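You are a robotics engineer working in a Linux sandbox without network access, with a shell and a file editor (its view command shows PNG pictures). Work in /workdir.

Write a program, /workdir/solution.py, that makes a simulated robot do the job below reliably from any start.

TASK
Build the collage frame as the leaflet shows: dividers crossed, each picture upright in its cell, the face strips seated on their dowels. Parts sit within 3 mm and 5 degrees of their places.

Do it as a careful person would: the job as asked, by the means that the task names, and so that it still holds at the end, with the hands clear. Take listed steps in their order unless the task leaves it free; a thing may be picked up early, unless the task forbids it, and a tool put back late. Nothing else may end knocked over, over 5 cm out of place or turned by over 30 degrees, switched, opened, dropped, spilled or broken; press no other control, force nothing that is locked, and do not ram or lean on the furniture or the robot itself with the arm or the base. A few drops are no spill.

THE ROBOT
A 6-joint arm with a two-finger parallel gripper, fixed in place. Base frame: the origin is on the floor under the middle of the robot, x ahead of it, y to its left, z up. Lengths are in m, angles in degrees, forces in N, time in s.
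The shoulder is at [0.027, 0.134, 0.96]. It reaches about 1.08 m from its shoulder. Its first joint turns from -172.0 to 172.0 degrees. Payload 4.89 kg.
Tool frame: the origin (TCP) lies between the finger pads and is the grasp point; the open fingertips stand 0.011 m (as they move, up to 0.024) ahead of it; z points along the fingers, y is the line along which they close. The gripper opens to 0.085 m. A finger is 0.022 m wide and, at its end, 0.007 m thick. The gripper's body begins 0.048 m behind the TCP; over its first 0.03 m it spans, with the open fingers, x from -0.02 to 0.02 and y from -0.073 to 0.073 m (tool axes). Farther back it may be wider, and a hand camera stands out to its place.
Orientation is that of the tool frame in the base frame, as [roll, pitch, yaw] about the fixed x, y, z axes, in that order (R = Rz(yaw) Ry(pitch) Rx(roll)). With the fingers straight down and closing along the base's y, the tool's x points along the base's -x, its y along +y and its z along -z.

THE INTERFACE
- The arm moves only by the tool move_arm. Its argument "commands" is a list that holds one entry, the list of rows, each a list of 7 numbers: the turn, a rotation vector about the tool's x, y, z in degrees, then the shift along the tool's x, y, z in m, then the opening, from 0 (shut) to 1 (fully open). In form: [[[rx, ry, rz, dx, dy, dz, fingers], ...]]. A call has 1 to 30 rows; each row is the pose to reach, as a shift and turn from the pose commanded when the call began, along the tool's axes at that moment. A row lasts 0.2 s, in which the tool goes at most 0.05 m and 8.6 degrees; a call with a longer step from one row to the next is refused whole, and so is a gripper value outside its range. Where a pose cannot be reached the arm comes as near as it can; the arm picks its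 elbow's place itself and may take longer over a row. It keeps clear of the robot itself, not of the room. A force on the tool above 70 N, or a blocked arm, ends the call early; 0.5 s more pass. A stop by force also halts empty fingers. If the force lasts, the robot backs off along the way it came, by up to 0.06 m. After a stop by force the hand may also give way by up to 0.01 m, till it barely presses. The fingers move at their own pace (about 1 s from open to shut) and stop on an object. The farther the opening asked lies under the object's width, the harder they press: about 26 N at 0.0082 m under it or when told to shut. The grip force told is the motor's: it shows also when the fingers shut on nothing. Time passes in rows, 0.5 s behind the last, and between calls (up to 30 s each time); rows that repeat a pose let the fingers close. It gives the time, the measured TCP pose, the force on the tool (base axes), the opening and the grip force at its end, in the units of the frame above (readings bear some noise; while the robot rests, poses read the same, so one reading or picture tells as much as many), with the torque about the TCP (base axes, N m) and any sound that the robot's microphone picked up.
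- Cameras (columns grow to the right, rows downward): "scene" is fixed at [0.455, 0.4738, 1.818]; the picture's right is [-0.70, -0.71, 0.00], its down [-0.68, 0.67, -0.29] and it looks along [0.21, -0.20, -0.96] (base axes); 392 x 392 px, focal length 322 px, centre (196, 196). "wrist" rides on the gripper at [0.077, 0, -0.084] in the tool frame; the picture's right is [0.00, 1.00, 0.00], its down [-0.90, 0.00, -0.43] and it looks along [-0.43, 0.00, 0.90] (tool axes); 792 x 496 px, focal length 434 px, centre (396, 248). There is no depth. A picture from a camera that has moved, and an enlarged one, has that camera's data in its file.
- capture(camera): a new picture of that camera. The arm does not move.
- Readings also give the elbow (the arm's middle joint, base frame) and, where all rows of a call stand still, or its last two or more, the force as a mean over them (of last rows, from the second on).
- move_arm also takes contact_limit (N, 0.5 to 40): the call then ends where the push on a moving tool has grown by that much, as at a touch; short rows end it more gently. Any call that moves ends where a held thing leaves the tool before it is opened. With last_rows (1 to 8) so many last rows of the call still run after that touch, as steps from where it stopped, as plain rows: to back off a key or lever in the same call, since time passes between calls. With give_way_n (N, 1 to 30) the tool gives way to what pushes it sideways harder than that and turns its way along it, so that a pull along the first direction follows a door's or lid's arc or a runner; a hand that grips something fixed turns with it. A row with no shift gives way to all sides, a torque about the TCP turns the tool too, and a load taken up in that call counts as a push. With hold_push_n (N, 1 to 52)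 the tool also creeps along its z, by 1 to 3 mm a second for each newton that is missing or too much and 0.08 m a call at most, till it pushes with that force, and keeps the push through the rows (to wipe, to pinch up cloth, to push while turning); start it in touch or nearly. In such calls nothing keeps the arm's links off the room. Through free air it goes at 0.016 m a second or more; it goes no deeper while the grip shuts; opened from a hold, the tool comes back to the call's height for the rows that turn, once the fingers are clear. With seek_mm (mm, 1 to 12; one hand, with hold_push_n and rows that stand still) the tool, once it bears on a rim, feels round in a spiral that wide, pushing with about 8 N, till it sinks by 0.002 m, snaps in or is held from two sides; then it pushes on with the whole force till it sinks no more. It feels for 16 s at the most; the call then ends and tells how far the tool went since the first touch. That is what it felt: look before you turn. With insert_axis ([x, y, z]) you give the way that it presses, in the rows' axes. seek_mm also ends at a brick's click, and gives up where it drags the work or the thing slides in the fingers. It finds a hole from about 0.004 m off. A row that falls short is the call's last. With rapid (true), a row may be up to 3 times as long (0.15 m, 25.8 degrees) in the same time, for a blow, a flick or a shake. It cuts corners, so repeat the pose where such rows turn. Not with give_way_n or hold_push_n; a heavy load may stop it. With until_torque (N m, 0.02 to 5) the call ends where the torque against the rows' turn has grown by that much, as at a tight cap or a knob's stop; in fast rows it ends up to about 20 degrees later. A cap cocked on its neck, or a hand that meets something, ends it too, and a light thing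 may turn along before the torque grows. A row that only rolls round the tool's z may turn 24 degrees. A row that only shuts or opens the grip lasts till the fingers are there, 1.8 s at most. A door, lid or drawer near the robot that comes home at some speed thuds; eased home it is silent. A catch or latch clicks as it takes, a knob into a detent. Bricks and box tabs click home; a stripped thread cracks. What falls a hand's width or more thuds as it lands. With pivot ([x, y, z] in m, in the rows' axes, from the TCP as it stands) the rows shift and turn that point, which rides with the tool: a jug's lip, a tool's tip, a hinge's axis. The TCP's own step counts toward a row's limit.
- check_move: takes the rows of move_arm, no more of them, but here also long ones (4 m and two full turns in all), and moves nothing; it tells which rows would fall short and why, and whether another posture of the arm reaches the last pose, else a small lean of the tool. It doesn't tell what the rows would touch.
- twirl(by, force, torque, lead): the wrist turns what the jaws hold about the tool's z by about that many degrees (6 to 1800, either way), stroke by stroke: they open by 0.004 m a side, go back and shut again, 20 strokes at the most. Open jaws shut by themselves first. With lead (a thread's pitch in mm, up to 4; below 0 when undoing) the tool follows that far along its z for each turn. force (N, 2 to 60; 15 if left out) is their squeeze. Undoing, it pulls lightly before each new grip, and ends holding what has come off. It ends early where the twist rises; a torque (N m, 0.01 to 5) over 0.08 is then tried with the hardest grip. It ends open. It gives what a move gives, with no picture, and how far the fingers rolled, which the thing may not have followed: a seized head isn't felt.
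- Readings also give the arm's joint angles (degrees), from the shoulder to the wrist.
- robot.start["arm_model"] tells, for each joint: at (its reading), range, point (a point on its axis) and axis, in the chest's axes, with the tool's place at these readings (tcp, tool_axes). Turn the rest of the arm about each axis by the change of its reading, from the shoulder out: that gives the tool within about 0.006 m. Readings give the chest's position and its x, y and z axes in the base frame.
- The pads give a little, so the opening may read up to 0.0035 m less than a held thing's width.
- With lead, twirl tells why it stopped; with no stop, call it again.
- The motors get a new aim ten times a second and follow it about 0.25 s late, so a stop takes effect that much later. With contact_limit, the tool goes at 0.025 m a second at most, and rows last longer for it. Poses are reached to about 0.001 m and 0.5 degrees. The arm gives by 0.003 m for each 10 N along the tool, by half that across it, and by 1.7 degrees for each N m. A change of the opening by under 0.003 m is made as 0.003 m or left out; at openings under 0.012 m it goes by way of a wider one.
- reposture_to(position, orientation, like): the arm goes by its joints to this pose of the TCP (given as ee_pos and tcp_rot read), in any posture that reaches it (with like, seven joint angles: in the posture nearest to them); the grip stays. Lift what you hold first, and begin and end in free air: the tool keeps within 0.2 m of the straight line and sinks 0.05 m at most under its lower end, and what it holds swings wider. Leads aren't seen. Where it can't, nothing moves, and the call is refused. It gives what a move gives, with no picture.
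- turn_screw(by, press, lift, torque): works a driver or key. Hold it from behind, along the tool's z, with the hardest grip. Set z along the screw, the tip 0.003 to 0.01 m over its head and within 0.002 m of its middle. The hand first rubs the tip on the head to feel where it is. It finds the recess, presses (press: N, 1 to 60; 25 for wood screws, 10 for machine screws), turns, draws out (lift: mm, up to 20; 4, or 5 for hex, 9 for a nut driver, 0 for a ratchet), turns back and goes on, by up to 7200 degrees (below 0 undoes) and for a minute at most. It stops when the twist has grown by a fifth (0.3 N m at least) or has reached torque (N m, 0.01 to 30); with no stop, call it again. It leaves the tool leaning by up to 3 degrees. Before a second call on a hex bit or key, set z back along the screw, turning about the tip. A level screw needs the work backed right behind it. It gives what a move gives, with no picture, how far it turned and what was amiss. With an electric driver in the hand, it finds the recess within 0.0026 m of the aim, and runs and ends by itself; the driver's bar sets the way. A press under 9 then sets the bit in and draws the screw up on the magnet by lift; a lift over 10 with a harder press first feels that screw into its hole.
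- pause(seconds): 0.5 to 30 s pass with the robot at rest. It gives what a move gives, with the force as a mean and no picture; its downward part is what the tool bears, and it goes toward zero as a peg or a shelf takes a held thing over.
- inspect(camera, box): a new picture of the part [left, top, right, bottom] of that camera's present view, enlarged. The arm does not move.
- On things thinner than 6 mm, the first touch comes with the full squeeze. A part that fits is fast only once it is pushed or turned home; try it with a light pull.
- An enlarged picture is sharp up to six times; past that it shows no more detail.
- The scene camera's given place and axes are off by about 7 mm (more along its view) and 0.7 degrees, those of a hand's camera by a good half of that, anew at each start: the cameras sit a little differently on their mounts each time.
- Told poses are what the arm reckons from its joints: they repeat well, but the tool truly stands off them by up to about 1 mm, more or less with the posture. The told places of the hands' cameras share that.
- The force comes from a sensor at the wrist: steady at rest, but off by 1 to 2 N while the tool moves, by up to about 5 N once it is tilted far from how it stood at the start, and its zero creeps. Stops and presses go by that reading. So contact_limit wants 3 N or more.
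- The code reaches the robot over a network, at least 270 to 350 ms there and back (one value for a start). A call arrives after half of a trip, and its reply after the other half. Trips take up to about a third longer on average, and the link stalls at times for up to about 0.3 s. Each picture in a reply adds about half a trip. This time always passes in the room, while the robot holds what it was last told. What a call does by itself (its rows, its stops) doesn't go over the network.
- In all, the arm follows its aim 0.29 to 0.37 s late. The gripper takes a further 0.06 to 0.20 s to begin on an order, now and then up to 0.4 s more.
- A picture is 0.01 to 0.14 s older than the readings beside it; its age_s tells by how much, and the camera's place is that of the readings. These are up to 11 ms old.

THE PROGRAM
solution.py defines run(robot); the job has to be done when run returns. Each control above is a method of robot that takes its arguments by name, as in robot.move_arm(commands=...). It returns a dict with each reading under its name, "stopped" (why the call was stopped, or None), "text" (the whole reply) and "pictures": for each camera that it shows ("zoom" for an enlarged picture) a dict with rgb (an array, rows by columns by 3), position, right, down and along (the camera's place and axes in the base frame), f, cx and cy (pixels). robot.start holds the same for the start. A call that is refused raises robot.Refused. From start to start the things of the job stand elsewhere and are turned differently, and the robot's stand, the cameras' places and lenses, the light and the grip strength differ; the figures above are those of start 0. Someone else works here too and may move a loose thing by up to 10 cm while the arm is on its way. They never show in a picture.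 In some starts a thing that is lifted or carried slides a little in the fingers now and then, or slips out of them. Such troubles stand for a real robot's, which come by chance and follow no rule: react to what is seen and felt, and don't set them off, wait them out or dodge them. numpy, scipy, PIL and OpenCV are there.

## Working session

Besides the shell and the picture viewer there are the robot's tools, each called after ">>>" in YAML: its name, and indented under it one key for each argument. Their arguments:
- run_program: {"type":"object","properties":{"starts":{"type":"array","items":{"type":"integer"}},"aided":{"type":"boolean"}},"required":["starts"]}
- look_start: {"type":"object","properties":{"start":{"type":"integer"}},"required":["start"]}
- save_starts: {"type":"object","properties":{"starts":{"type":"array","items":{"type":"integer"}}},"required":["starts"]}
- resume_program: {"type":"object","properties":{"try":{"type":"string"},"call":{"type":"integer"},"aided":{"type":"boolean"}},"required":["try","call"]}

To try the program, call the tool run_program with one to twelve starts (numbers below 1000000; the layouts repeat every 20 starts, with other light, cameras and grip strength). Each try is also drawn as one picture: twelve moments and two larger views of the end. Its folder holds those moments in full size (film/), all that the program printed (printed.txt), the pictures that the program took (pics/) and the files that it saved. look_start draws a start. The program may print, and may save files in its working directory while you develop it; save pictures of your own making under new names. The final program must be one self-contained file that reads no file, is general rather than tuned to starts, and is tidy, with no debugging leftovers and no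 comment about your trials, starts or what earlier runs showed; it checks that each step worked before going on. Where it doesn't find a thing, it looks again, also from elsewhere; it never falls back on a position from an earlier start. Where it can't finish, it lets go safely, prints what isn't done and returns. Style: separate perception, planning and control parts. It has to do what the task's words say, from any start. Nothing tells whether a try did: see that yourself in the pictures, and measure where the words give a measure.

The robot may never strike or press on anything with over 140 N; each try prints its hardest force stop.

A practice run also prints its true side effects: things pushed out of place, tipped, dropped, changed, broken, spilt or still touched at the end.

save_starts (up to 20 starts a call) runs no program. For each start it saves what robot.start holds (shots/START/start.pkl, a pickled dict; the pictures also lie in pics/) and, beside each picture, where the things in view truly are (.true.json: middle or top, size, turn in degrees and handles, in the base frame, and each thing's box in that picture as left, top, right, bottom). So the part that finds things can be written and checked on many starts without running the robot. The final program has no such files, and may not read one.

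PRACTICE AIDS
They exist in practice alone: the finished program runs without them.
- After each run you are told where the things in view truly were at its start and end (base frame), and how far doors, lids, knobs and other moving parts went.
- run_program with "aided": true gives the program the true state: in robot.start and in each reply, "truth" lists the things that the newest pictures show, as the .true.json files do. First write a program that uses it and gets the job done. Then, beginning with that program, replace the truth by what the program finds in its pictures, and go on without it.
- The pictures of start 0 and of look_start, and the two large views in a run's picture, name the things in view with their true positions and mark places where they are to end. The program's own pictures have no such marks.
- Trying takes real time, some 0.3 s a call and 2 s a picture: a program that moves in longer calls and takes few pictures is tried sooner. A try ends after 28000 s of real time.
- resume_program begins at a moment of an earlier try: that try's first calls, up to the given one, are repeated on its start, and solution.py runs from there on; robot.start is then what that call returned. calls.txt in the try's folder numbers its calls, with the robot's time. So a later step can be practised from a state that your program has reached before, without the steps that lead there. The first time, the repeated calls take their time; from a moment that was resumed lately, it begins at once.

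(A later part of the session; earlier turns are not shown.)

```bash
cd /workdir; sed -n 1,830p solution.py | head -c 29500
```

```text
"""Builds the collage frame: crossed dividers, nine picture blocks and four face strips."""

import itertools
from contextlib import suppress
from dataclasses import dataclass, field, replace
from functools import cached_property, lru_cache

import cv2
import numpy as np
from scipy import ndimage
from scipy.optimize import least_squares
from scipy.spatial import ConvexHull
from scipy.spatial.transform import Rotation

# ======================================================================================
# Poses (4 x 4 matrices)
# ======================================================================================

X, Y, Z = np.eye(3)


def unit(v):
    return v / np.maximum(np.linalg.norm(v, axis=-1, keepdims=True), 1e-12)


def pose(rotation=None, position=(0.0, 0.0, 0.0)):
    result = np.eye(4)
    if rotation is not None:
        result[:3, :3] = rotation
    result[:3, 3] = position
    return result


def shift(x=0.0, y=0.0, z=0.0):
    return pose(position=(x, y, z))


def turn(axis, degrees):
    return pose(Rotation.from_rotvec(np.asarray(axis, float) * np.radians(degrees)).as_matrix())


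def inverse(p):
    return pose(p[:3, :3].T, -p[:3, :3].T @ p[:3, 3])


def apply(p, points):
    return np.asarray(points, float) @ p[:3, :3].T + p[:3, 3]


def from_twist(twist):
    """The pose for [shift, rotation vector in radians]."""
    return pose(Rotation.from_rotvec(twist[3:]).as_matrix(), twist[:3])


def to_twist(p):
    return np.r_[p[:3, 3], Rotation.from_matrix(p[:3, :3]).as_rotvec()]


def gap(a, b):
    """Distance (m) and angle (degrees) between two poses."""
    twist = to_twist(inverse(a) @ b)
    return np.linalg.norm(twist[:3]), np.degrees(np.linalg.norm(twist[3:]))


def blend(a, b, share):
    return a @ from_twist(to_twist(inverse(a) @ b) * share)


def raised(p, height):
    return shift(z=height) @ p


def heading_of(direction):
    return np.degrees(np.arctan2(direction[1], direction[0]))


def lean_of(direction):
    """Degrees between a unit vector and straight up."""
    return np.degrees(np.arccos(np.clip(direction[2], -1.0, 1.0)))


# Fingers down and closing along y; the hand camera is then on the -x side and looks along +x.
DOWN = np.diag([-1.0, 1.0, -1.0, 1.0])


def hand_turn(heading=0.0, pitch=0.0, roll=0.0):
    """Orientation of the tool; a positive pitch swings the fingers along the heading."""
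    return turn(Z, heading) @ turn(Y, -pitch) @ turn(X, roll) @ DOWN


# ======================================================================================
# Shapes: the kit, the bench fixture and the hand, as unions of convex solids
# ======================================================================================

MM = 1e-3


class Solid:
    """A convex body, given by its corners."""

    def __init__(self, corners, planes=None):
        self.corners = np.asarray(corners, float)
        if planes is None:
            planes = ConvexHull(self.corners).equations
            planes = planes[np.unique(np.round(planes, 5) + 0.0, axis=0, return_index=True)[1]]
        self.planes, self.middle = planes, self.corners.mean(0)
        self.radius = np.linalg.norm(self.corners - self.middle, axis=1).max()

    def moved(self, p):
        normals = self.planes[:, :3] @ p[:3, :3].T
        return Solid(apply(p, self.corners), np.column_stack([normals, self.planes[:, 3] - normals @ p[:3, 3]]))

    def distances(self, points):
        """How far at least each point is outside; below 0 inside."""
        return (points @ self.planes[:, :3].T + self.planes[:, 3]).max(-1)

    def edges(self):
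        """Each edge as its two ends and the normals of its two faces."""
        on = np.abs(self.corners @ self.planes[:, :3].T + self.planes[:, 3]) < 1e-6
        for i, j in itertools.combinations(range(len(self.corners)), 2):
            faces = np.flatnonzero(on[i] & on[j])
            if len(faces) == 2:
                yield self.corners[i], self.corners[j], self.planes[faces[0], :3], self.planes[faces[1], :3]

    def span(self, origins, rays, margin=0.0):
        """Where each line origin + t * ray enters and leaves; it misses if that is not in order."""
        rate = rays @ self.planes[:, :3].T
        rate = np.where(np.abs(rate) < 1e-9, 1e-9, rate)
        t = (margin - origins @ self.planes[:, :3].T - self.planes[:, 3]) / rate
        return np.where(rate < 0, t, -np.inf).max(-1), np.where(rate > 0, t, np.inf).min(-1)


def hidden(eye, points, solids, margin=0.0, until=0.998):
    """Which points have one of the solids between them and the eye."""
    result = np.zeros(len(points), bool)
    rays = unit(points - eye)
    for solid in solids if len(points) else ():
        offset = solid.middle - eye
        if offset @ offset - (rays @ offset).max() ** 2 > (solid.radius + 2 * MM) ** 2:
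            continue
        enter, leave = solid.span(eye, points - eye, margin)
        result |= (enter < leave) & (enter < until) & (leave > 0)
    return result


class Obstacles:
    """Solids to keep clear of, and hollows that are cut out of them."""

    def __init__(self, solids, hollows=()):
        self.solids, self.hollows = solids, hollows
        self.low = np.array([solid.corners.min(0) for solid in solids])
        self.high = np.array([solid.corners.max(0) for solid in solids])

    def clearance(self, points, enough=0.01):
        """The least distance from any of the points, up to enough; below 0 if one lies inside."""
        low, high, least = self.low - enough, self.high + enough, enough
        for hollow in self.hollows:
            points = points[hollow.distances(points) > 0]
        for k in np.flatnonzero(np.all((low < points.max(0)) & (high > points.min(0)), 1)):
            near = points[np.all((points > low[k]) & (points < high[k]), 1)]
            least = self.solids[k].distances(near).min(initial=least)
        return least

    def tops(self, points):
        """The height of the highest solid on the plumb line through each point; 0 where there is none."""
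        spans = [solid.span(points * (1, 1, 0), Z) for solid in self.solids]
        return np.max([np.where(enter < leave, leave, 0.0) for enter, leave in spans], 0)


def box(x, y, z):
    """A box from its ranges in mm."""
    return Solid(np.array(list(itertools.product(x, y, z))) * MM)


def both(value):
    return (-value, value)


class Shape:
    """Solids, with points along their edges (each with its direction and its two face normals)."""

    def __init__(self, solids, edges=None, spacing=3 * MM):
        self.solids, self.corners = solids, np.vstack([solid.corners for solid in solids])
        rows = []
        for a, b, first, second in edges or [edge for solid in solids for edge in solid.edges()]:
            length = np.linalg.norm(b - a)
            count = max(int(length / spacing), 3 if length > 3.5 * MM else 1)
            rows += [[a + (b - a) * (k + 1) / (count + 1), unit(b - a), first, second] for k in range(count)]
        self.points, self.tangents, self.first, self.second = np.swapaxes(rows, 0, 1)
        self.outline = np.vstack([self.points, self.corners])
        x = self.points[:, 0]
        self.ends = np.sign(x) * (np.abs(self.tangents[:, 0]) < 0.9) * (np.abs(x) > 0.68 * self.corners[:, 0].max())

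    def at(self, p):
        return [solid.moved(p) for solid in self.solids]


@dataclass(eq=False)
class Kind:
    """A sort of part. Its x runs along its length and its z is up in the finished frame."""

    family: str
    name: str
    size: np.ndarray
    shape: Shape
    marks: np.ndarray = None    # x of the notches or dowels
    notch_side: int = 0

    @property
    def body(self):
        """Its solids without the dowels."""
        return self.shape.solids[:2 if self.family == "strip" else None]


def prism_edges(near, far, caps):
    """The edges of a body between two like outlines; caps holds the normals of the outlines' faces."""
    sides = unit(np.cross(np.roll(near, -1, 0) - near, far - near))
    edges = list(zip(near, far, sides, np.roll(sides, 1, 0)))
    for loop, cap in zip((near, far), caps):
        edges += zip(loop, np.roll(loop, -1, 0), sides, itertools.repeat(cap))
    return edges


def divider_kind(name, length, notch, notch_side):
    """Two notches of half its height open to the top (+1) or to the bottom (-1)."""
    stops = [-length / 2, -notch - 2.4, -notch + 2.4, notch - 2.4, notch + 2.4, length / 2]
    solids = [box(both(length / 2), both(2), (0, -7 * notch_side))]
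    solids += [box(stops[k:k + 2], both(2), (0, 7 * notch_side)) for k in (0, 2, 4)]
    outline = notch_side * np.column_stack([np.repeat(stops, 2), [-7, 7, 7, 0, 0, 7, 7, 0, 0, 7, 7, -7]])
    faces = [np.insert(outline, 1, y, axis=1) * MM for y in both(2)]
    shape = Shape(solids, prism_edges(*faces, both(Y)))
    return Kind("divider", name, np.array([length, 4, 14]) * MM, shape, np.array(both(notch)) * MM, notch_side)


# A face strip's section in mm, as a picture shows it; +y is its thin inner lip, and its dowels hang from z = -9.
STRIP_BODY = [(9, 6), (6.5, 7.5), (3.5, 8.3), (-11.5, 8.8), (-14.1, 8.2), (-14.5, 7), (-14.5, -9), (9, -9)]
STRIP_LIP = [(9, -1.6), (14.8, -1.6), (14.8, 2.1), (9, 6)]
BEAD, DOWEL_Y, DOWEL_LENGTH = (7.8, 7.2), -3.0, 9.0


def strip_kind(name, length, dowel):
    """A moulding with mitred ends, on two dowels."""
    def corners(section, end):
        return np.array([(end * (length / 2 - 15 - y), y, z) for y, z in section]) * MM

    solids = [Solid(np.vstack([corners(section, end) for end in both(1)])) for section in (STRIP_BODY, STRIP_LIP)]
    solids += [box((x - 2.7, x + 2.7), (DOWEL_Y - 2.7, DOWEL_Y + 2.7), (-9 - DOWEL_LENGTH, -9)) for x in both(dowel)]
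    ends = [corners(STRIP_BODY + STRIP_LIP[:-1], end) for end in both(1)]
    shape = Shape(solids, prism_edges(*ends, [unit(end * X + Y) for end in both(1)]))
    return Kind("strip", name, np.array([length, 30, 18]) * MM, shape, np.array(both(dowel)) * MM)


SLOT_X, SLOT_Y = 24.67, 30.67
LONG_DIVIDER = divider_kind("long divider", 189, SLOT_Y, +1)
SHORT_DIVIDER = divider_kind("short divider", 153, SLOT_X, -1)
LONG_STRIP = strip_kind("long face strip", 240, 70)
SHORT_STRIP = strip_kind("short face strip", 204, 52)
BLOCK = Kind("block", "picture", np.array([56, 44, 18]) * MM, Shape([box(both(27.75), both(21.75), both(8.85))]))

# The case's own axes: the origin is level with its rim, x follows its red arrow, y is to the left.
FLOOR, MAT, TABLE, RAIL_TOP = -14 * MM, -20 * MM, -29 * MM, -9 * MM
HOLES = np.array([(x, y, 0) for a, b in ((90, 70), (52, 108)) for x in both(a) for y in both(b)]) * MM
SLOTS = np.array([(x, y, 0) for a, b in ((SLOT_X, 93), (75, SLOT_Y)) for x in both(a) for y in both(b)]) * MM
HOLLOWS = [box(both(6), both(6), (-16, -1)).moved(shift(*middle)) for middle in (*HOLES, *SLOTS)]
ARROW = np.array([0.048, 0.0, FLOOR])


def case_shape():
    """The rim's top is outlined: its border, the opening with its slots, and the dowel holes."""
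    def slotted(half, across, slot):
        steps = [(-half, 0)] + [p for s in both(slot) for p in ((s - 2.4, 0), (s - 2.4, 5), (s + 2.4, 5), (s + 2.4, 0))]
        return np.array([(across + depth, along) for along, depth in steps])

    ends, sides = slotted(90, 72, SLOT_Y), slotted(72, 90, SLOT_X) @ [[0, 1], [-1, 0]]
    circle = 3.25 * np.array([(np.cos(a), np.sin(a)) for a in np.arange(12) * np.pi / 6])
    loops = [np.array([(102, 120), (102, -120), (-102, -120), (-102, 120)]), np.vstack([ends, sides, -ends, -sides])]
    edges = []
    for loop in loops + [hole[:2] / MM + circle for hole in HOLES]:
        corners = np.column_stack([loop, np.zeros(len(loop))]) * MM
        edges += [(a, b, Z, np.cross(Z, unit(b - a))) for a, b in zip(corners, np.roll(corners, -1, 0))]
    solids = [box(both(102), both(120), (-30, -14))]     # taken together with the mat below it
    solids += [box((s * 72, s * 102), both(120), (-30, 0)) for s in both(1)]
    solids += [box(both(72), (s * 90, s * 120), (-30, 0)) for s in both(1)]
    return Shape(solids, edges, spacing=5 * MM)


CASE = case_shape()

FULL_OPENING = 0.085
FINGER_THICKNESS = 0.007


def fingertip(width):
    """How far the fingertips stand ahead of the TCP; they swing forward as they close."""
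    return np.sqrt(0.05715 ** 2 - (width / 2 - 0.0055) ** 2) - 0.03256


def finger_solids(width):
    """Pads, their backing and the links of both fingers, in the tool's axes."""
    h, t = width / 2 / MM, fingertip(width) / MM
    knuckle_y, knuckle_z = np.interp(h, [0, 15, 42.5], [56, 60, 63]), np.interp(h, [0, 15, 42.5], [-66, -73, -87])
    outlines = [(11, [(h, t), (h + 7, t), (h + 7, t - 38), (h, t - 38)]),
                (7, [(h + 7, t - 6), (h + 11.5, t - 6), (h + 13.5, t - 12), (h + 13.5, t - 42), (h + 7, t - 42)]),
                (13.5, [(h, t - 38), (h + 13, t - 38), (h + 32, t - 47), (knuckle_y + 6, knuckle_z + 3),
                        (knuckle_y + 3, knuckle_z - 6), (h, t - 55)]),
                (19.5, [(h, t - 48), (h + 13, t - 52), (20, -80), (6, -80)])]
    return [Solid([np.array([x, side * y, z]) * MM for y, z in outline for x in both(depth)])
            for depth, outline in outlines for side in both(1)]


PALM = [Solid([np.array([x, side * y, z]) * MM for y, z in ((20, -50), (43, -82), (38, -105))
               for side in both(1) for x in both(15)]),
        Solid([np.array([40 * np.cos(a), 40 * np.sin(a), z]) * MM
               for a in np.arange(12) * np.pi / 6 for z in (-104, -190)]),
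        box((61, 95), both(18), (-120, -85)),
        box((-66, -30), both(19), (-124, -84))]


@dataclass(frozen=True)
class Picture:
    """A picture block: the hue of its ground and sides, and the skyline that parts ground from sky."""

    name: str
    hue: float
    skyline: tuple


MOUNTAINS = ((-26, -3), (-14, 14), (0, -1), (9, 7), (26, -6))
HILLS = ((-26, -9), (-14, -9.5), (10, -6), (26, -8.5))
SEA = ((-26, -5.5), (26, -5.5))

# The leaflet's last panel, row by row from the arrow's side and from left to right.
LEAFLET = [[Picture("blue", 222, MOUNTAINS), Picture("orange", 21, HILLS), Picture("green", 122, HILLS)],
           [Picture("yellow", 48, HILLS), Picture("red", 2, SEA), Picture("teal", 185, SEA)],
           [Picture("purple", 261, MOUNTAINS), Picture("brown", 23, MOUNTAINS), Picture("pink", 335, HILLS)]]
PICTURES = [picture for row in LEAFLET for picture in row]


@dataclass(eq=False)
class Part:
    kind: Kind
    pose: np.ndarray
    picture: Picture = None
    merit: float = 1.0      # how well it fitted the pictures when it was found

    @property
    def name(self):
        return f"{self.picture.name} picture" if self.picture else self.kind.name

    @property
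    def solids(self):
        return self.kind.shape.at(self.pose)


@dataclass(eq=False)
class Place:
    """Where a part belongs, in the case's axes."""

    step: int
    kind: Kind
    seat: np.ndarray
    picture: Picture = None
    filled: bool = False
    doubts: int = 0     # how often a part in it was seen not to be seated

    @property
    def name(self):
        return Part(self.kind, self.seat, self.picture).name

    def takes(self, part):
        return part.kind is self.kind and part.picture is self.picture


def leaflet_places():
    """All places, in the order of the leaflet's steps."""
    places = [Place(2, LONG_DIVIDER, shift(x * MM, 0, FLOOR + 7 * MM) @ turn(Z, -90)) for x in (SLOT_X, -SLOT_X)]
    places += [Place(3, SHORT_DIVIDER, shift(0, y * MM, FLOOR + 7 * MM)) for y in both(SLOT_Y)]
    pitch_x, pitch_y = (SLOT_X + 2 + 72) / 2 * MM, (SLOT_Y + 2 + 90) / 2 * MM
    for r, row in enumerate(LEAFLET):
        places += [Place(4 + r, BLOCK, shift((1 - r) * pitch_x, (1 - c) * pitch_y, FLOOR + 9 * MM) @ turn(Z, -90), picture)
                   for c, picture in enumerate(row)]
    for kind, reach, heading in ((LONG_STRIP, 87, 90), (LONG_STRIP, 87, -90), (SHORT_STRIP, 105, 0), (SHORT_STRIP, 105, 180)):
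        places.append(Place(7, kind, turn(Z, heading) @ shift(0, -reach * MM, 9 * MM)))
    return places


RAIL_X, RAIL_Y = 35, (160, 420)
TABLE_FRONT = -239 * MM


def fixture_solids():
    """The table, the mat with its rails, holders and corner stops, and what lies beside it, in the case's axes."""
    solids = [box((-200, 130), both(430), (-40, -20)), box((-135, 130), (490, 680), (-40, -17)),
              box((-198, -168), (495, 665), (-40, -5)), box((TABLE_FRONT / MM, 600), (-900, 1200), (-200, -29))]
    solids += [box((x - 6, x + 6), RAIL_Y, (-20, -9)) for x in both(RAIL_X)]
    holders = [(x, y) for x in (-140, -180) for y in both(62)] + [(x, y) for x in (-150, -185) for y in (218, 342)]
    solids += [box((x + s * 3, x + s * 10), (y - 6, y + 6), (-20, -14)) for x, y in holders for s in both(1)]
    for a, b in itertools.product(both(1), both(1)):
        solids += [box((a * 103, a * 110), (b * 95, b * 128), (-20, -14)),
                   box((a * 78, a * 110), (b * 121, b * 128), (-20, -14))]
    return solids


FIXTURE = fixture_solids()
BENCH_X, BENCH_Y = (-0.26, 0.30), (-0.60, 0.66)
LEAFLET_WIDTH = 420


def leaning_card(foot, y):
    return Solid(np.array([(x, side, z) for side in y for x, z in ((foot, -29), (foot + 127, 245), (600, 245), (600, -29))]) * MM)


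# The room that the leaflet, and the card beside it, may take up behind the mat.
LEAFLET_ROOM, CARD_ROOM = leaning_card(140, (-300, 320)), leaning_card(170, (520, 1000))


@dataclass
class Bench:
    """What the robot believes to be on the table."""

    case: np.ndarray
    places: list = field(default_factory=leaflet_places)
    loose: list = field(default_factory=list)
    refuted: list = field(default_factory=list)     # parts that were not there on a closer look
    leaflet: Solid = None                           # once it has been found

    def target(self, place):
        return self.case @ place.seat

    def built(self):
        return [Part(place.kind, self.target(place), place.picture) for place in self.places if place.filled]

    def parts(self, without=None):
        return [part for part in self.loose if part is not without] + self.built()

    def solids(self, without=None):
        """Everything that stands high enough to hide a part."""
        return CASE.at(self.case) + [solid for part in self.parts(without) for solid in part.solids]

    def supports(self, without=None):
        fixture, hollows = ([solid.moved(self.case) for solid in solids] for solids in (FIXTURE, HOLLOWS))
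        return Obstacles(fixture + self.solids(without), hollows)

    def obstacles(self, without=None):
        cards = [self.leaflet or LEAFLET_ROOM.moved(self.case), CARD_ROOM.moved(self.case)]
        return Obstacles(cards + self.supports(without).solids)

    def missing(self):
        """The open places for which no loose part is known."""
        spare, places = list(self.loose), []
        for place in self.places:
            part = next((part for part in spare if place.takes(part)), None)
            if part and not place.filled:
                spare.remove(part)
            elif not place.filled:
                places.append(place)
        return places


# ======================================================================================
# Perception: pictures and the hand camera's calibration
# ======================================================================================

def told_camera(picture):
    axes = np.column_stack([picture["right"], picture["down"], picture["along"]])
    return pose(Rotation.from_matrix(axes).as_matrix(), picture["position"])


def told_tool(reading):
    return pose(Rotation.from_euler("xyz", reading["tcp_rot"], degrees=True).as_matrix(), reading["ee_pos"])


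class Optics:
    """What is known of the hand camera: its seat on the tool and its colour cast."""

    def __init__(self, start):
        self.told_mount = inverse(told_tool(start)) @ told_camera(start["pictures"]["wrist"])
        self.error = np.eye(4)
        self.gains = np.ones(3)
        self.level = 0.0

    @property
    def mount(self):
        return self.told_mount @ self.error


def sample(image, pixels):
    """Bilinear look-up at an array of (column, row) pairs."""
    flat = np.clip(pixels, -1e4, 1e4).reshape(-1, 2).astype(np.float32)
    grid = np.resize(flat, (len(flat) // 512 + 1, 512, 2))
    values = cv2.remap(image, grid[..., 0], grid[..., 1], cv2.INTER_LINEAR, borderMode=cv2.BORDER_REPLICATE)
    return values.reshape(-1, *image.shape[2:])[:len(flat)].reshape(*pixels.shape[:-1], *image.shape[2:])


def ramp(values, low, high):
    return np.clip((values - low) / (high - low), 0.0, 1.0)


def closed(image, size):
    """The image with dark things narrower than size filled in by their surroundings."""
    kernel = cv2.getStructuringElement(cv2.MORPH_RECT, (int(size) | 1, int(size) | 1))
    return cv2.morphologyEx(image, cv2.MORPH_CLOSE, kernel)


class View:
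    """One picture of the hand camera."""

    def __init__(self, picture, optics, tool, width):
        self.optics, self.tool, self.width, self.rgb = optics, tool, width, picture["rgb"]
        self.focal, self.centre = picture["f"], np.array([picture["cx"], picture["cy"]]) - 0.5

    @property
    def camera(self):
        return self.tool @ self.optics.mount

    @property
    def eye(self):
        return self.camera[:3, 3]

    def project(self, points):
        local = apply(inverse(self.camera), points)
        return self.centre + self.focal * local[..., :2] / np.maximum(local[..., 2:], 0.01)

    def onto_level(self, pixels, height):
        """Where the rays through these pixels meet a level plane."""
        local = (np.asarray(pixels, float) - self.centre) / self.focal
        rays = np.concatenate([local, np.ones_like(local[..., :1])], -1) @ self.camera[:3, :3].T
        return self.eye + rays * (height - self.eye[2]) / np.minimum(rays[..., 2:], -0.05)

    def scale(self, point):
        """Pixels to the metre at this point."""
        return self.focal / max(apply(inverse(self.camera), point)[2], 0.05)

    def silhouette(self, solids, grow=0):
        mask = np.zeros(self.rgb.shape[:2], np.uint8)
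        for solid in solids:
            corners = np.round(np.clip(self.project(solid.corners), -1e4, 1e4) * 8).astype(np.int32)
            cv2.fillConvexPoly(mask, cv2.convexHull(corners), 1, shift=3)
        return cv2.dilate(mask, np.ones((2 * grow + 1, 2 * grow + 1), np.uint8)) if grow else mask

    @cached_property
    def clear(self):
        """1 where the room is seen, 0 on the fingers and the picture's border."""
        fingers = [solid.moved(self.tool) for solid in finger_solids(self.width)]
        mask = 1 - self.silhouette(fingers, grow=7)
        mask[:3], mask[-3:], mask[:, :3], mask[:, -3:] = 0, 0, 0, 0
        return mask

    def shows(self, points):
        return sample(self.clear, self.project(points)) > 0

    @cached_property
    def colour(self):
        return cv2.GaussianBlur(self.rgb.astype(np.float32), (0, 0), 0.7) * self.optics.gains.astype(np.float32)

    @cached_property
    def brightness(self):
        """The green channel, lifted so that the green table counts as light as the mat."""
        red, green, blue = np.moveaxis(self.colour, -1, 0)
        return green + 1.8 * np.clip(green - red, 0, None) + 0.5 * np.clip(red - green - 10, 0, None)

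    @cached_property
    def greenness(self):
        """About 0.1 on the table's top, in light or shade, and 0 on greys and browns."""
        red, green, _ = np.moveaxis(cv2.GaussianBlur(self.colour, (0, 0), 0.6), -1, 0)
        return np.clip((green - red) / (green + red + 25), -0.01, 0.15)

    @cached_property
    def darkness(self):
        """1 on the dark dividers and strips, 0 on what they lie on."""
        size = 0.06 * self.focal / max(self.eye[2] - self.optics.level, 0.08)
        ground = cv2.blur(closed(cv2.medianBlur(self.brightness, 5), size), (15, 15))
        red, green, blue = np.moveaxis(self.colour, -1, 0)
        tint = np.maximum.reduce([1.6 * (green - red), red - blue, blue - red]) / (self.colour.max(-1) + 15)
        return ramp(self.brightness / np.minimum(ground, 215), 0.74, 0.54) * ramp(tint, 0.4, 0.22)

    def gold(self, points):
        """How much each point, or one right beside it, looks like a strip's gilt bead or like bare wood."""
        pixels = self.project(points) + np.reshape(list(itertools.product((-1, 0, 1), repeat=2)), (9, 1, 2))
        red, green, blue = np.moveaxis(sample(self.colour, pixels), -1, 0)
        return ramp((np.minimum(red, 1.5 * green) - blue) / (red + 25), 0.15, 0.4).max(0)

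    @property
    def vivid(self):
        """1 on the picture blocks' colours, 0 on greys and on the green of the table."""
        hue, saturation, value = np.moveaxis(cv2.cvtColor(self.colour / 255, cv2.COLOR_RGB2HSV), -1, 0)
        table = ramp(np.abs(hue - 152), 24, 16) * ramp(saturation, 0.62, 0.5)
        return ramp(saturation, 0.16, 0.3) * ramp(value, 0.1, 0.18) * (1 - table)

    def dark_spots(self, radius):
        """Middles of the round dark spots of about this radius (pixels)."""
        grey = cv2.GaussianBlur(self.rgb[..., 1].astype(np.float32), (0, 0), 0.7)
        ratio = grey / np.maximum(closed(grey, 3.5 * radius + 3), 1)
        count, labels, stats, _ = cv2.connectedComponentsWithStats((ratio < 0.68).astype(np.uint8))
        spots = []
        for k in range(1, count):
            left, top, wide, high, area = stats[k]
            disc = np.pi * radius ** 2
            if not (0.3 * disc < area < 2.6 * disc and area > 0.62 * wide * high and 0.45 < wide / high < 2.2):
                continue
            window = np.s_[max(top - 2, 0):top + high + 2, max(left - 2, 0):left + wide + 2]
            weight = ramp(ratio[window], 0.85, 0.6) * ndimage.binary_dilation(labels[window] == k, iterations=2)
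            row, column = ndimage.center_of_mass(weight)
            if self.clear[window].all():
                spots.append((window[1].start + column, window[0].start + row))
        return np.reshape(spots, (-1, 2))


def find_case(view, level):
    """The case's rough pose from its pattern of holes and its red arrow, or None."""
    spots = view.dark_spots(3.2 * MM * view.scale(view.onto_level(view.centre, level)))
    places = view.onto_level(spots, level)[:, :2] @ [1, 1j]
    pattern = HOLES[:, :2] @ [1, 1j]
    best, most = None, 5.5
    for (a, b), (i, j) in itertools.product(itertools.permutations(places, 2), ((0, 1), (2, 3), (4, 5), (6, 7))):
        twist = (b - a) / (pattern[j] - pattern[i])
        if abs(abs(twist) - 1) > 0.1:
            continue
        middle = a - twist * pattern[i]
        misses = np.abs((middle + twist * pattern)[:, None] - places).min(1)
        votes = np.sum(np.clip(1.2 - misses / 0.015, 0, 1))
        if votes > most:
            position = view.eye + (np.array([middle.real, middle.imag, level]) - view.eye) / abs(twist)
            case = shift(*position) @ turn(Z, np.degrees(np.angle(twist)))
            around = ARROW + np.array([(x, y, 0) for x in range(-8, 9, 2) for y in range(-8, 9, 2)]) * MM
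            red, green, _ = sample(view.rgb, view.project(apply(case, around))).astype(float).T
            if np.mean(red > 1.5 * green) > 0.12:
                best, most = case, votes
    return best


def calibrate(optics, views, case):
    """Adjusts the camera's seat and the case's pose together, on the holes seen from several sides.

    Returns the case's pose, or None if the views do not agree."""
    spots = [view.dark_spots(3.2 * MM * view.scale(case[:3, 3])) for view in views]
    latitude = np.array([8 * MM] * 3 + [0.02] * 3 + [0.03] * 3 + [0.002, 0.002, 0.1])

    def seen_at(x):
        optics.error = from_twist(x[:6] * latitude[:6])
        return [view.project(apply(case @ from_twist(x[6:] * latitude[6:]), HOLES)) for view in views]

    def misfit(x, pairs):
        pixels = seen_at(x)
        return np.r_[np.ravel([pixels[v][h] - spot for v, h, spot in pairs]) / 0.4, x]

    x = np.zeros(12)
    for reach in (26, 10, 3):
        pairs = [(v, h, found[np.linalg.norm(found - pixel, axis=1).argmin()])
                 for v, (found, pixels) in enumerate(zip(spots, seen_at(x))) for h, pixel in enumerate(pixels)
                 if len(found) and np.linalg.norm(found - pixel, axis=1).min() < reach]
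        if len(pairs) < 4 * len(views):
            return None
        x = least_squares(misfit, x, args=(pairs,), loss="soft_l1").x
    if np.median(np.abs(misfit(x, pairs)[:-12])) > 2.0:
        return None
    case = case @ from_twist(x[6:] * latitude[6:])
    patch = apply(case, [(a * MM, b * MM, FLOOR) for a in range(-60, 31, 10) for b in range(-80, 81, 10)])
    white = np.vstack([sample(view.rgb, view.project(patch))[view.shows(patch)] for view in views]).astype(float)
    white = white[white.max(1) <= max(np.percentile(white.max(1), 25), 235)]
    optics.gains, optics.level = np.median(white[:, 1:2] / white, 0), case[2, 3] + MAT
    return case


# ======================================================================================
# Perception: fitting a shape's edges to pictures
# ======================================================================================

def leeway(x, y, z, roll, pitch, yaw):
    """How far a pose may be off, along and about its own axes (mm and degrees)."""
    return np.r_[np.array([x, y, z]) * MM, np.radians([roll, pitch, yaw])]


@dataclass
class Trace:
    """The points of a shape's edges that one view should show."""

    local: np.ndarray
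    en
```

```bash
cd /workdir; cat dev/p3b_fit.py dev/p3c_find.py
```

```text
# ======================================================================================
# Perception: fitting a shape's edges to pictures
# ======================================================================================

def leeway(x, y, z, roll, pitch, yaw):
    """How far a pose may be off, along and about its own axes (mm and degrees)."""
    return np.r_[np.array([x, y, z]) * MM, np.radians([roll, pitch, yaw])]


@dataclass
class Trace:
    """The points of a shape's edges that one view should show."""

    local: np.ndarray
    ends: np.ndarray    # -1 or +1 on the shape's two ends, else 0
    pixels: np.ndarray
    normals: np.ndarray


def trace(view, shape, p, style, others=()):
    """The edges that a view shows of a shape at p.

    Style 'dark' takes the silhouette and end faces at a grazing angle, which shine; 'colour' takes
    every edge in sight and 'light' the top's outline."""
    eye = apply(inverse(p), view.eye)
    toward = unit(eye - shape.points)
    first, second = np.sum(shape.first * toward, 1), np.sum(shape.second * toward, 1)
    border, slant = first * second < 0, np.minimum(first, second)
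    inner = {"dark": (0 < slant) & (slant < 0.3) & (shape.ends != 0), "colour": border | (slant > 0.25), "light": first > 0}[style]
    end_on = np.abs(np.sum(shape.tangents * toward, 1)) > 0.98
    chosen = np.flatnonzero((inner | border & (style == "dark")) & ~end_on & view.shows(apply(p, shape.points)))
    local, inner = shape.points[chosen], inner[chosen]
    across = unit(np.cross(shape.tangents[chosen], toward[chosen]))
    outward = shape.second[chosen] + shape.first[chosen] * (~inner | (style == "colour"))[:, None]
    across *= np.where(np.sum(across * outward, 1) < 0, -1, 1)[:, None]
    keep = ~hidden(view.eye, apply(p, local), others, margin=0.4 * MM, until=0.985)
    if style == "light":    # the top itself has to be in sight beside its edge
        keep &= ~hidden(view.eye, apply(p, local - 3.5 * MM * shape.second[chosen]), others, until=0.99)
    keep[inner] &= ~hidden(eye, local[inner], shape.solids, margin=-0.1 * MM)
    keep[~inner] &= ~hidden(eye, (local + 0.8 * MM * across)[~inner], shape.solids, until=np.inf)
    normals = unit((across[keep] @ p[:3, :3].T @ view.camera[:3, :3])[:, :2])
    return Trace(local[keep], shape.ends[chosen[keep]], view.project(apply(p, local[keep])), normals)


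def edge_strength(view, style, line, reach):
    """How strong an edge of this style is at each pixel step from -reach to reach along the normals."""
    steps = np.arange(-reach - 4, reach + 5)[:, None, None]
    normals = line.normals[:, None, None]
    places = line.pixels[:, None, None] + steps * normals + np.array([[-1.3], [0.0], [1.3]]) * (normals @ [[0, 1], [-1, 0]])
    if style != "light":
        colour = sample(view.colour, places).mean(2)
        change = 2 * np.linalg.norm(colour[:, 2:] - colour[:, :-2], axis=-1) / (colour[:, 1:-1].max(-1) + 70)
    if style != "colour":
        values = sample(view.brightness, places).mean(2)
        rise = (values[:, 2:] - values[:, :-2]) / (ndimage.maximum_filter1d(values, 9)[:, 1:-1] + 30)
    if style == "dark":
        inside = sample(view.darkness, places - 2 * normals).mean(2)[:, 1:-1]
        green = sample(view.greenness, places).mean(2)
        change = np.maximum.reduce([4 * rise * (0.3 + 0.7 * inside), np.where(line.ends, 0.9, 0.3)[:, None] * change,
                                    14 * (green[:, 2:] - green[:, :-2])])
    elif style == "light":
        change = np.maximum(-6 * rise, 0)
    # The edges of things are sharp, those of shadows are soft.
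    return change[:, 3:-3] - (0.5 if style == "dark" else 0.25) * (change[:, :-6] + change[:, 6:])


def find_edges(view, style, line, reach):
    """For each traced point, the offset (pixels) of the best edge nearby and how much to trust it."""
    strength = edge_strength(view, style, line, reach + 1)
    before, middle, after = strength[:, :-2], strength[:, 1:-1], strength[:, 2:]
    steps = np.arange(-reach, reach + 1)
    peaks = np.minimum(middle, 1.0) * ((middle >= before) & (middle > after)) * np.exp(-0.6 * (steps / reach) ** 2)
    pick = np.arange(len(peaks)), peaks.argmax(1)
    curve = np.minimum(before[pick] - 2 * middle[pick] + after[pick], -1e-6)
    offsets = steps[pick[1]] + np.clip(0.5 * (before[pick] - after[pick]) / curve, -0.5, 0.5)
    return offsets, ramp(middle[pick], 0.08, 0.35) * (peaks[pick] > 0)


@dataclass
class Fit:
    pose: np.ndarray
    hits: np.ndarray    # for each point of its edges in sight: whether the picture has an edge there
    ends: np.ndarray
    shaded: np.ndarray  # whether the point lies against something dark, where no edge need show

    @property
    def matched(self):
        return self.hits.sum()

    @property
    def quality(self):
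        """The share of the edges that were found; each end counts as much as if it were long."""
        ends = [(self.hits[self.ends == end].sum() + 1.5) / (np.sum(self.ends == end) + 2) for end in both(1)]
        expected = len(self.hits) - 0.6 * np.sum((1 - self.hits) * self.shaded)
        return self.matched / max(expected, 20) * (0.5 + 0.25 * min(ends) + 0.125 * sum(ends))


def slopes(view, line, p, about):
    """How far (pixels) each traced point moves along its normal for a small twist in the axes 'about'."""
    to_camera, arms = inverse(view.camera) @ p @ about, apply(inverse(about), line.local)
    seen = apply(to_camera, arms)
    slope = np.column_stack([line.normals, -np.sum(line.normals * seen[:, :2], 1) / seen[:, 2]])
    slope = (slope * view.focal / seen[:, 2:]) @ to_camera[:3, :3]
    return np.hstack([slope, np.cross(arms, slope)])


def twists(x=(0,), y=(0,), z=(0,), roll=(0,), pitch=(0,), yaw=(0,)):
    """All combinations of these shifts (mm) and turns (degrees)."""
    return np.array(list(itertools.product(x, y, z, roll, pitch, yaw))) * leeway(1, 1, 1, 1, 1, 1)


def spread(reach, step):
    return step * np.arange(-int(reach / step), int(reach / step) + 1)


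def search_shape(views, shape, style, guess, grids, others=(), about=np.eye(4), play=0.8 * MM):
    """Tries all twists of each grid in turn, and returns the pose that lies best on the views' edges."""
    tables = []
    for view in views:
        line = trace(view, shape, guess, style, others)
        if len(line.local):
            rows = slopes(view, line, guess, about)
            reach = int(min(np.abs(rows @ np.vstack(grids).T).max() + 4, 110))
            strength = np.clip(edge_strength(view, style, line, reach), 0, 0.7) * (1 + 2 * np.abs(line.ends))[:, None]
            blur = max(int(play * view.scale(guess[:3, 3])), 1)
            tables.append((rows, reach, ndimage.uniform_filter1d(ndimage.maximum_filter1d(strength, 2 * blur + 1), 3)))
    best = np.zeros(6)
    for grid in grids if tables else ():
        tries = best + grid
        scores = sum(np.take_along_axis(table, np.clip(rows @ tries.T + reach + 0.5, 0, 2 * reach).astype(int), 1).sum(0)
                     for rows, reach, table in tables)
        best = tries[np.argmax(scores - 20 * np.linalg.norm(tries * [1, 1, 1, 0.05, 0.05, 0.05], axis=1))]
    return guess @ about @ from_twist(best) @ inverse(about)


def fit_shape(views, shape, style, guess, slack, reaches=(2.5, 1.2, 0.6), others=(), about=np.eye(4)):
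    """Moves a shape from the guess till its edges lie on those of the views.

    The reaches are in mm; the slack counts in the axes 'about', which are given in the shape's."""
    p = guess
    for reach in reaches:
        rows, columns = [np.zeros((0, 6))], [np.zeros((5, 0))]
        for view in views:
            line = trace(view, shape, p, style, others)
            if len(line.local):
                radius = int(np.clip(np.ceil(reach * MM * view.scale(p[:3, 3])), 2, 40))
                shaded = sample(view.darkness, line.pixels + 3 * line.normals) * (style == "dark")
                rows.append(slopes(view, line, p, about))
                columns.append([*find_edges(view, style, line, radius), np.full(len(shaded), radius), line.ends, shaded])
        rows, (offsets, trust, radii, ends, shaded) = np.vstack(rows), np.hstack(columns)
        step, drift = np.zeros(6), to_twist(inverse(guess @ about) @ p @ about)
        for tightness in (0.8, 0.5, 0.3, 0.2, 0.2):
            weights = 0.25 * trust / (1 + ((offsets - rows @ step) / np.maximum(tightness * radii, 0.5)) ** 2) ** 2
            step = np.linalg.solve((rows.T * weights) @ rows + np.diag(slack ** -2),
                                   (rows.T * weights) @ offsets - drift / slack ** 2)
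        p = p @ about @ from_twist(step) @ inverse(about)
    return Fit(p, trust * ramp(np.abs(offsets - rows @ step), 2.2, 1.0), ends, shaded)
# ======================================================================================
# Perception: finding the loose parts
# ======================================================================================

CELL = 2 * MM
FAINT_FIT, GOOD_FIT, SURE_FIT = 0.42, 0.58, 0.85


def top_view(views, layer, bench, level, left_out):
    """A layer of the views, averaged on a level plane of the bench, with some known parts left out."""
    x, y = np.meshgrid(np.arange(*BENCH_X, CELL), np.arange(*BENCH_Y, CELL))
    points = apply(bench.case, np.stack([x, y, np.full_like(x, level)], -1))
    known = [solid for part in left_out for solid in part.solids]
    total, weight = np.zeros(x.shape, np.float32), np.zeros(x.shape, np.float32)
    for view in views:
        pixels = view.project(points)
        seen = sample(view.clear * (1 - view.silhouette(known, grow=2)), pixels)
        total += seen * sample(cv2.blur(getattr(view, layer), (2, 2)), pixels)
        weight += seen
    if bench.leaflet:
        total[bench.leaflet.distances(points) < 0] = 0.0
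    return total / np.maximum(weight, 1.0)


def bench_pose(bench, pixel, level, heading):
    x, y = np.array([BENCH_X[0], BENCH_Y[0]]) + np.asarray(pixel) * CELL
    return bench.case @ shift(x, y, level) @ turn(Z, heading)


def find_leaflet(views, bench):
    """The room that the leaflet takes up, from where its white foot meets the green table; or None."""
    table = ramp(top_view(views, "greenness", bench, TABLE, ()), 0.0, 0.07)
    grid, found = np.stack(np.meshgrid(spread(0.09, CELL), spread(0.24, CELL)), -1), []
    for heading in spread(16, 0.5):
        behind, along = np.moveaxis(grid @ turn(Z, heading)[:2, :2], -1, 0) / MM
        beyond, foot, front = np.abs(along) - LEAFLET_WIDTH / 2, np.abs(behind - 7) < 7, np.abs(behind + 5) < 5
        green = (front & (beyond < 0), foot & (np.abs(beyond - 10) < 10))
        white = (foot & (beyond < 0), foot & (np.abs(beyond + 10) < 10))
        scores = cv2.filter2D(table, -1, sum(g / g.sum() - w / w.sum() for g, w in zip(green, white)))
        _, score, _, pixel = cv2.minMaxLoc(scores * (np.arange(*BENCH_X, CELL) > 0.13))
        found.append((score, bench_pose(bench, pixel, 0.0, heading)))
    score, p = max(found, key=lambda f: f[0])
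    return leaning_card(-6, both(LEAFLET_WIDTH / 2 + 8)).moved(p) if score > 1.3 else None


def bar_seeds(image, length, width, flank, count):
    """The best places of a dark bar in a top view, each as (strength, pixel, heading)."""
    side = int(np.hypot(*image.shape))
    long, wide, far = int(length / CELL), max(int(width / CELL), 2), int(flank / CELL)
    found = []
    for heading in np.arange(0, 180, 2.0):
        matrix = cv2.getRotationMatrix2D((image.shape[1] / 2, image.shape[0] / 2), heading, 1.0)
        matrix[:, 2] += (side - np.array(image.shape[::-1])) / 2
        turned = cv2.warpAffine(image, matrix, (side, side))
        inside, beyond = cv2.blur(turned, (long | 1, wide | 1)), cv2.blur(turned, (7, wide | 1))
        score = (inside - 0.4 * (np.roll(inside, far, 0) + np.roll(inside, -far, 0))
                 - 0.1 * (np.roll(beyond, long // 2 + 7, 1) + np.roll(beyond, -long // 2 - 7, 1)))
        for _ in range(count):
            _, strength, _, (column, row) = cv2.minMaxLoc(score)
            if strength < 0.25:
                break
            found.append((strength, cv2.invertAffineTransform(matrix) @ (column, row, 1), heading))
            score[max(row - far, 0):row + far, max(column - long // 2, 0):column + long // 2] = 0
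    seeds = []
    for seed in sorted(found, key=lambda s: -s[0]):
        offsets = [((seed[1] - pixel) @ [1, 1j] * np.exp(-1j * np.radians(heading)), seed[2] - heading)
                   for _, pixel, heading in seeds]
        if not any(abs(o.real) < long / 2 and abs(o.imag) < far and abs(np.sin(np.radians(a))) < 0.4 for o, a in offsets):
            seeds.append(seed)
    return seeds[:count]


def notch_support(view, kind, p, others):
    """Evidence for a divider's way up: what shows through its notches is lighter or darker than the wood beside them."""
    points = np.array([(x + dx * MM, 0, kind.notch_side * z * MM)
                       for x in kind.marks for dx in both(0.8) for z in (2.5, 3.5, 4.5, 5.5)])
    seen = (view.shows(apply(p, points)) & ~hidden(view.eye, apply(p, points), others, until=0.98)
            & ~hidden(apply(inverse(p), view.eye), points, kind.shape.solids, margin=0.6 * MM, until=np.inf))
    notch, *flanks = (np.log(sample(view.brightness, view.project(apply(p, points + x * MM * X))) + 10) for x in (0, -5, 5))
    contrast = np.maximum(notch - np.maximum(*flanks), np.minimum(*flanks) - notch)
    return np.sum(3 * ramp(contrast, 0.04, 0.2) - 1.5, where=seen)


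def bead_support(view, kind, p, others):
    """Evidence for a strip's way up: its gilt bead and its dowels are in sight where they should be."""
    reach = kind.size[0] / 2 - 0.03
    points = [(x, (BEAD[0] + 0.4) * MM, (BEAD[1] + 0.5) * MM) for x in np.linspace(-reach, reach, 40)]
    points = np.array(points + [(x, DOWEL_Y * MM, z * MM) for x in kind.marks for z in np.linspace(-17, -12, 8)])
    seen = (view.shows(apply(p, points)) & ~hidden(view.eye, apply(p, points), others, until=0.98)
            & ~hidden(apply(inverse(p), view.eye), points, kind.body, margin=0.2 * MM))
    return np.sum(2.5 * view.gold(apply(p, points)) - 1, where=seen)


def facing(views, kind, p, most):
    """Those views that show the most of a part at p, the nearer ones first."""
    points = apply(p, kind.shape.outline[::5])
    shares = [view.shows(points).mean() / np.sqrt(np.linalg.norm(view.eye - p[:3, 3])) for view in views]
    return [views[k] for k in np.argsort(shares)[::-1][:most] if shares[k] > 0.25]


def settled(part, supports):
    """1 if the part touches what it lies on, down to 0.5 if it floats or is sunk in."""
    rest = supports.clearance(apply(part.pose, part.kind.shape.outline))
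    return 0.5 + 0.5 * ramp(abs(rest), 6 * MM, 2 * MM)


def propped(kind, p, supports):
    """The pose that a bar at a level pose p takes on what is below it, which may prop up one of its ends."""
    x = np.linspace(-0.5, 0.5, 40) * kind.size[0]
    z = supports.tops(apply(p, np.outer(x, X)))
    rises = (z[20:] - z[:20, None]) / (x[20:] - x[:20, None])
    middles = z[:20, None] - rises * x[:20, None]
    height, rise = middles.max() + kind.size[2] / 2, rises.flat[middles.argmax()]
    return raised(p, height - p[2, 3]) @ turn(Y, -np.degrees(np.arctan(rise)))


ACROSS = twists(y=spread(12, 1.5), z=spread(12, 2), yaw=spread(3, 0.75))
ALONG = twists(x=spread(24, 1.5))
CLOSER = twists(y=spread(2, 1), z=spread(2, 1), roll=spread(12, 6), pitch=spread(4, 1), yaw=spread(0.5, 0.5))
STANCES = {"divider": [turn(X, roll) for roll in (0, 78, 102)],
           "strip": [turn(Z, way) @ turn(X, roll) for way in (0, 180) for roll in (0, 35, -25, -47, 90, 180, -147)]}


def judge_bar(views, kind, guess, others, reaches=(2.5, 1.2, 0.6)):
    """Fits a divider or strip. Returns (merit, pose)."""
    fit = fit_shape(views, kind.shape, "dark", guess, leeway(5, 4, 4, 8, 3, 3), reaches, others)
    ways, support = ([fit.pose, fit.pose @ turn(X, 180)], notch_support) if kind.family == "divider" else ([fit.pose], bead_support)
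    marks = [np.clip(sum(support(view, kind, p, others) for view in views) / max(len(fit.hits), 100), -0.3, 0.3) + 0.003 * p[2, 2]
             for p in ways]
    return fit.quality * min(fit.matched / 60, 1.0) + 0.6 * max(marks), ways[np.argmax(marks)]


def fit_bar(views, kind, seed, others, supports):
    """The best pose of a divider or strip near the seed, however it lies. Returns (merit, pose)."""
    views, rough, found = facing(views, kind, seed, 6), [], []
    leaning = propped(kind, seed, supports)
    for start, stance in itertools.product([seed, leaning] if 4 < gap(seed, leaning)[1] < 25 else [seed], STANCES[kind.family]):
        p = search_shape(views[:4], kind.shape, "dark", start @ stance, (ACROSS, ALONG, CLOSER), others, inverse(stance))
        rough.append(judge_bar(views[:4], kind, p, others, (2.5,)))
    for merit, p in sorted(rough, key=lambda r: -r[0])[:3]:
        if merit > 0.25:
            p = search_shape(views, kind.shape, "dark", p, (ALONG, CLOSER), others)
            merit, p = judge_bar(views, kind, p, others)
        found.append((merit * settled(Part(kind, p), supports), p))
    return max(found, key=lambda r: r[0])


def overlap(a, b):
    """Whether two parts are taken to fill the same space."""
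    line = np.outer(np.linspace(-0.45, 0.45, 19), a.kind.size * X)
    local = np.abs(apply(inverse(b.pose) @ a.pose, line))
    return np.mean(np.all(local < b.kind.size / 2 + [0, 2.5 * MM, 2.5 * MM], 1)) > 0.3


def discredit(part, bench):
    """How much merit a find loses for having been refuted before."""
    return 0.12 * sum(other.kind is part.kind and overlap(part, other) for other in bench.refuted)


def find_bars(views, bench, least):
    """Adds those of the missing dividers and strips that the views show to the bench's loose parts."""
    searches = {"strip": ((-3, -14), 0.016, 0.028, 0.025), "divider": ((-13, -25, 2), 0.004, 0.016, 0.0)}
    for family, (levels, width, flank, mitre) in searches.items():
        for _ in range(2):
            wanted = [place.kind for place in bench.missing() if place.kind.family == family]
            others, supports, taken, fits = bench.solids(), bench.supports(), bench.parts(), []
            count = len(wanted) + 2 + min(len(bench.refuted), 3)
            for level in levels if wanted else ():
                image = top_view(views, "darkness", bench, level * MM, [part for part in taken if part.kind is not BLOCK])
                for kind in dict.fromkeys(wanted):
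                    for _, pixel, heading in bar_seeds(image, kind.size[0] - mitre, width, flank, count):
                        seed = Part(kind, bench_pose(bench, pixel, level * MM, heading))
                        if not any(fit.kind is kind and fit.merit > SURE_FIT and overlap(seed, fit) for fit in fits):
                            merit, p = fit_bar(views, kind, seed.pose, others, supports)
                            fits.append(Part(kind, p, merit=merit - discredit(Part(kind, p), bench)))
            for part in sorted(fits, key=lambda fit: -fit.merit):
                if part.merit > least and not any(overlap(part, other) for other in taken):
                    taken.append(part)
                    if part.kind in wanted:
                        wanted.remove(part.kind)
                        bench.loose.append(part)


def skyline_contrast(views, p, skyline):
    """How much paler the face of a block at p is above this skyline than below it, in the best view."""
    x = np.linspace(-24, 24, 25)
    y = np.interp(x, *np.transpose(skyline))
    gap_y = 3.2 * np.hypot(1, np.gradient(y, x))
    points = apply(p, np.array([np.column_stack([x, y + s * gap_y, np.full_like(x, 9)]) for s in both(1)]) * MM)
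    best = 0.0
    for view in views:
        seen = view.shows(points).all(0)
        if seen.sum() > 14 and unit(view.eye - p[:3, 3]) @ p[:3, 2] > 0.3:
            below, above = sample(view.colour, view.project(points)).min(-1)[:, seen]
            best = max(best, np.mean(np.clip((above - below) / (above + 20), -0.2, 0.35)))
    return best


def block_hue(views, p):
    """The hue (degrees) and brightness of a block's most colourful patches, or None if it has none."""
    grid = np.array(list(itertools.product(np.linspace(-0.9, 0.9, 11), repeat=3)))
    points = apply(p, grid / np.abs(grid).max(1, keepdims=True).clip(0.1) * 0.92 * BLOCK.size / 2)
    colours = np.vstack([sample(view.colour, view.project(points))[view.shows(points)] for view in views])
    hue, saturation, value = cv2.cvtColor(colours[None].astype(np.float32) / 255, cv2.COLOR_RGB2HSV)[0].T
    strong = (saturation > 0.22) & (value > 0.08)
    if strong.sum() < 0.25 * len(hue) or strong.sum() < 50:
        return None
    strong &= saturation >= np.median(saturation[strong])
    middle = np.angle(np.mean(np.exp(1j * np.radians(hue[strong]))), deg=True)
    return middle + np.median((hue[strong] - middle + 180) % 360 - 180), np.percentile(value[strong], 60)


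def read_block(views, p):
    """Tells which picture a block at p is and turns the pose to fit it. Returns (part, doubt) or None."""
    colour = block_hue(views, p)
    if colour is None:
        return None
    turns = [p @ flip for flip in (np.eye(4), turn(Z, 180), turn(X, 180), turn(Y, 180))]
    readings = []
    for picture in PICTURES:
        doubt = abs((colour[0] - picture.hue + 180) % 360 - 180) / 12
        if picture.name in ("orange", "brown"):
            doubt += ramp(colour[1], 0.35, 0.6) if picture.name == "brown" else ramp(colour[1], 0.6, 0.35)
        if doubt < 3:
            contrasts = [skyline_contrast(views, q, picture.skyline) for q in turns]
            facing = [max(unit(view.eye - q[:3, 3]) @ q[:3, 2] for view in views) for q in turns]
            way = np.argmax(contrasts) if max(contrasts) > 0.07 else np.argmin(facing)
            readings.append((Part(BLOCK, turns[way], picture), doubt - 5 * max(contrasts)))
    return min(readings, key=lambda r: r[1], default=None)


def block_seeds(image, count):
    """The best places of a block in a top view of vivid colours, each as (pixel, heading)."""
    image = closed(image, 0.016 / CELL)
    grid = np.arange(-22, 23) * CELL
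    headings, scores = np.arange(0, 180, 10), []
    for heading in headings:
        local = (grid + 1j * grid[:, None]) * np.exp(-1j * np.radians(heading))
        beyond = np.maximum(np.abs(local.real) - BLOCK.size[0] / 2, np.abs(local.imag) - BLOCK.size[1] / 2)
        inside, ring = beyond < 0, (beyond > 3 * MM) & (beyond < 9 * MM)
        scores.append(cv2.filter2D(image, -1, inside / inside.sum() - 0.6 * ring / ring.sum()))
    best, way = np.max(scores, 0), np.argmax(scores, 0)
    for _ in range(count):
        _, strength, _, pixel = cv2.minMaxLoc(best)
        if strength > 0.12:
            yield pixel, headings[way[pixel[::-1]]]
            cv2.circle(best, pixel, int(0.035 / CELL), 0.0, -1)


def fit_block(views, seed, others, supports):
    """The best pose of a block near the seed, lying flat or else standing on a side. Returns (merit, pose)."""
    views = facing(views, BLOCK, seed, 6)
    slack, found = leeway(8, 8, 4, 9, 9, 12), []
    flat = [turn(Z, heading) for heading in (0, -15, 15, 90)]
    aside = [shift(x * MM, y * MM) @ turn(Z, heading) for x, y in ((9, 0), (-9, 0), (0, 9), (0, -9)) for heading in (0, 90)]
    upended = [turn(Z, heading) @ stance for heading in range(0, 180, 30)
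               for stance in (shift(z=0.013) @ turn(X, 90), shift(z=0.019) @ turn(Y, 90))]
    for stances in (flat, aside + [turn(Z, 45), turn(Z, -45)], upended):
        rough = [fit_shape(views[:4], BLOCK.shape, "colour", seed @ stance, slack, (9, 6, 3, 2), others) for stance in stances]
        for fit in sorted(rough, key=lambda f: f.quality)[-2:]:
            fit = fit_shape(views, BLOCK.shape, "colour", fit.pose, slack, (5, 2.5, 1.2, 0.6), others)
            found.append((fit.quality * min(fit.matched / 60, 1.0) * settled(Part(BLOCK, fit.pose), supports), fit.pose))
        if not 0.2 < max(merit for merit, _ in found) < GOOD_FIT + 0.15:
            break
    return max(found, key=lambda f: f[0])


def find_blocks(views, bench, least):
    """Adds those of the missing picture blocks that the views show to the bench's loose parts."""
    wanted = [place.picture for place in bench.missing() if place.picture]
    if not wanted:
        return
    others, supports, readings = bench.solids(), bench.supports(), []
    for pixel, heading in block_seeds(top_view(views, "vivid", bench, MAT + 14 * MM, bench.parts()), len(wanted) + 8):
        seed = bench_pose(bench, pixel, MAT + 8 * MM, heading)
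        rises = (0, 10, 21) if supports.clearance(apply(seed, BLOCK.shape.outline)) < -4 * MM else (0,)
        merit, p = max((fit_block(views, raised(seed, rise * MM), others, supports) for rise in rises), key=lambda f: f[0])
        reading = read_block(views, p) if merit > least else None
        if reading:
            readings.append((reading[1] - 4 * (merit - discredit(reading[0], bench)), replace(reading[0], merit=merit)))
    for doubt, part in sorted(readings, key=lambda r: r[0]):
        if doubt < -1.5 and part.picture in wanted and not any(overlap(part, other) for other in bench.parts()):
            wanted.remove(part.picture)
            bench.loose.append(part)
```

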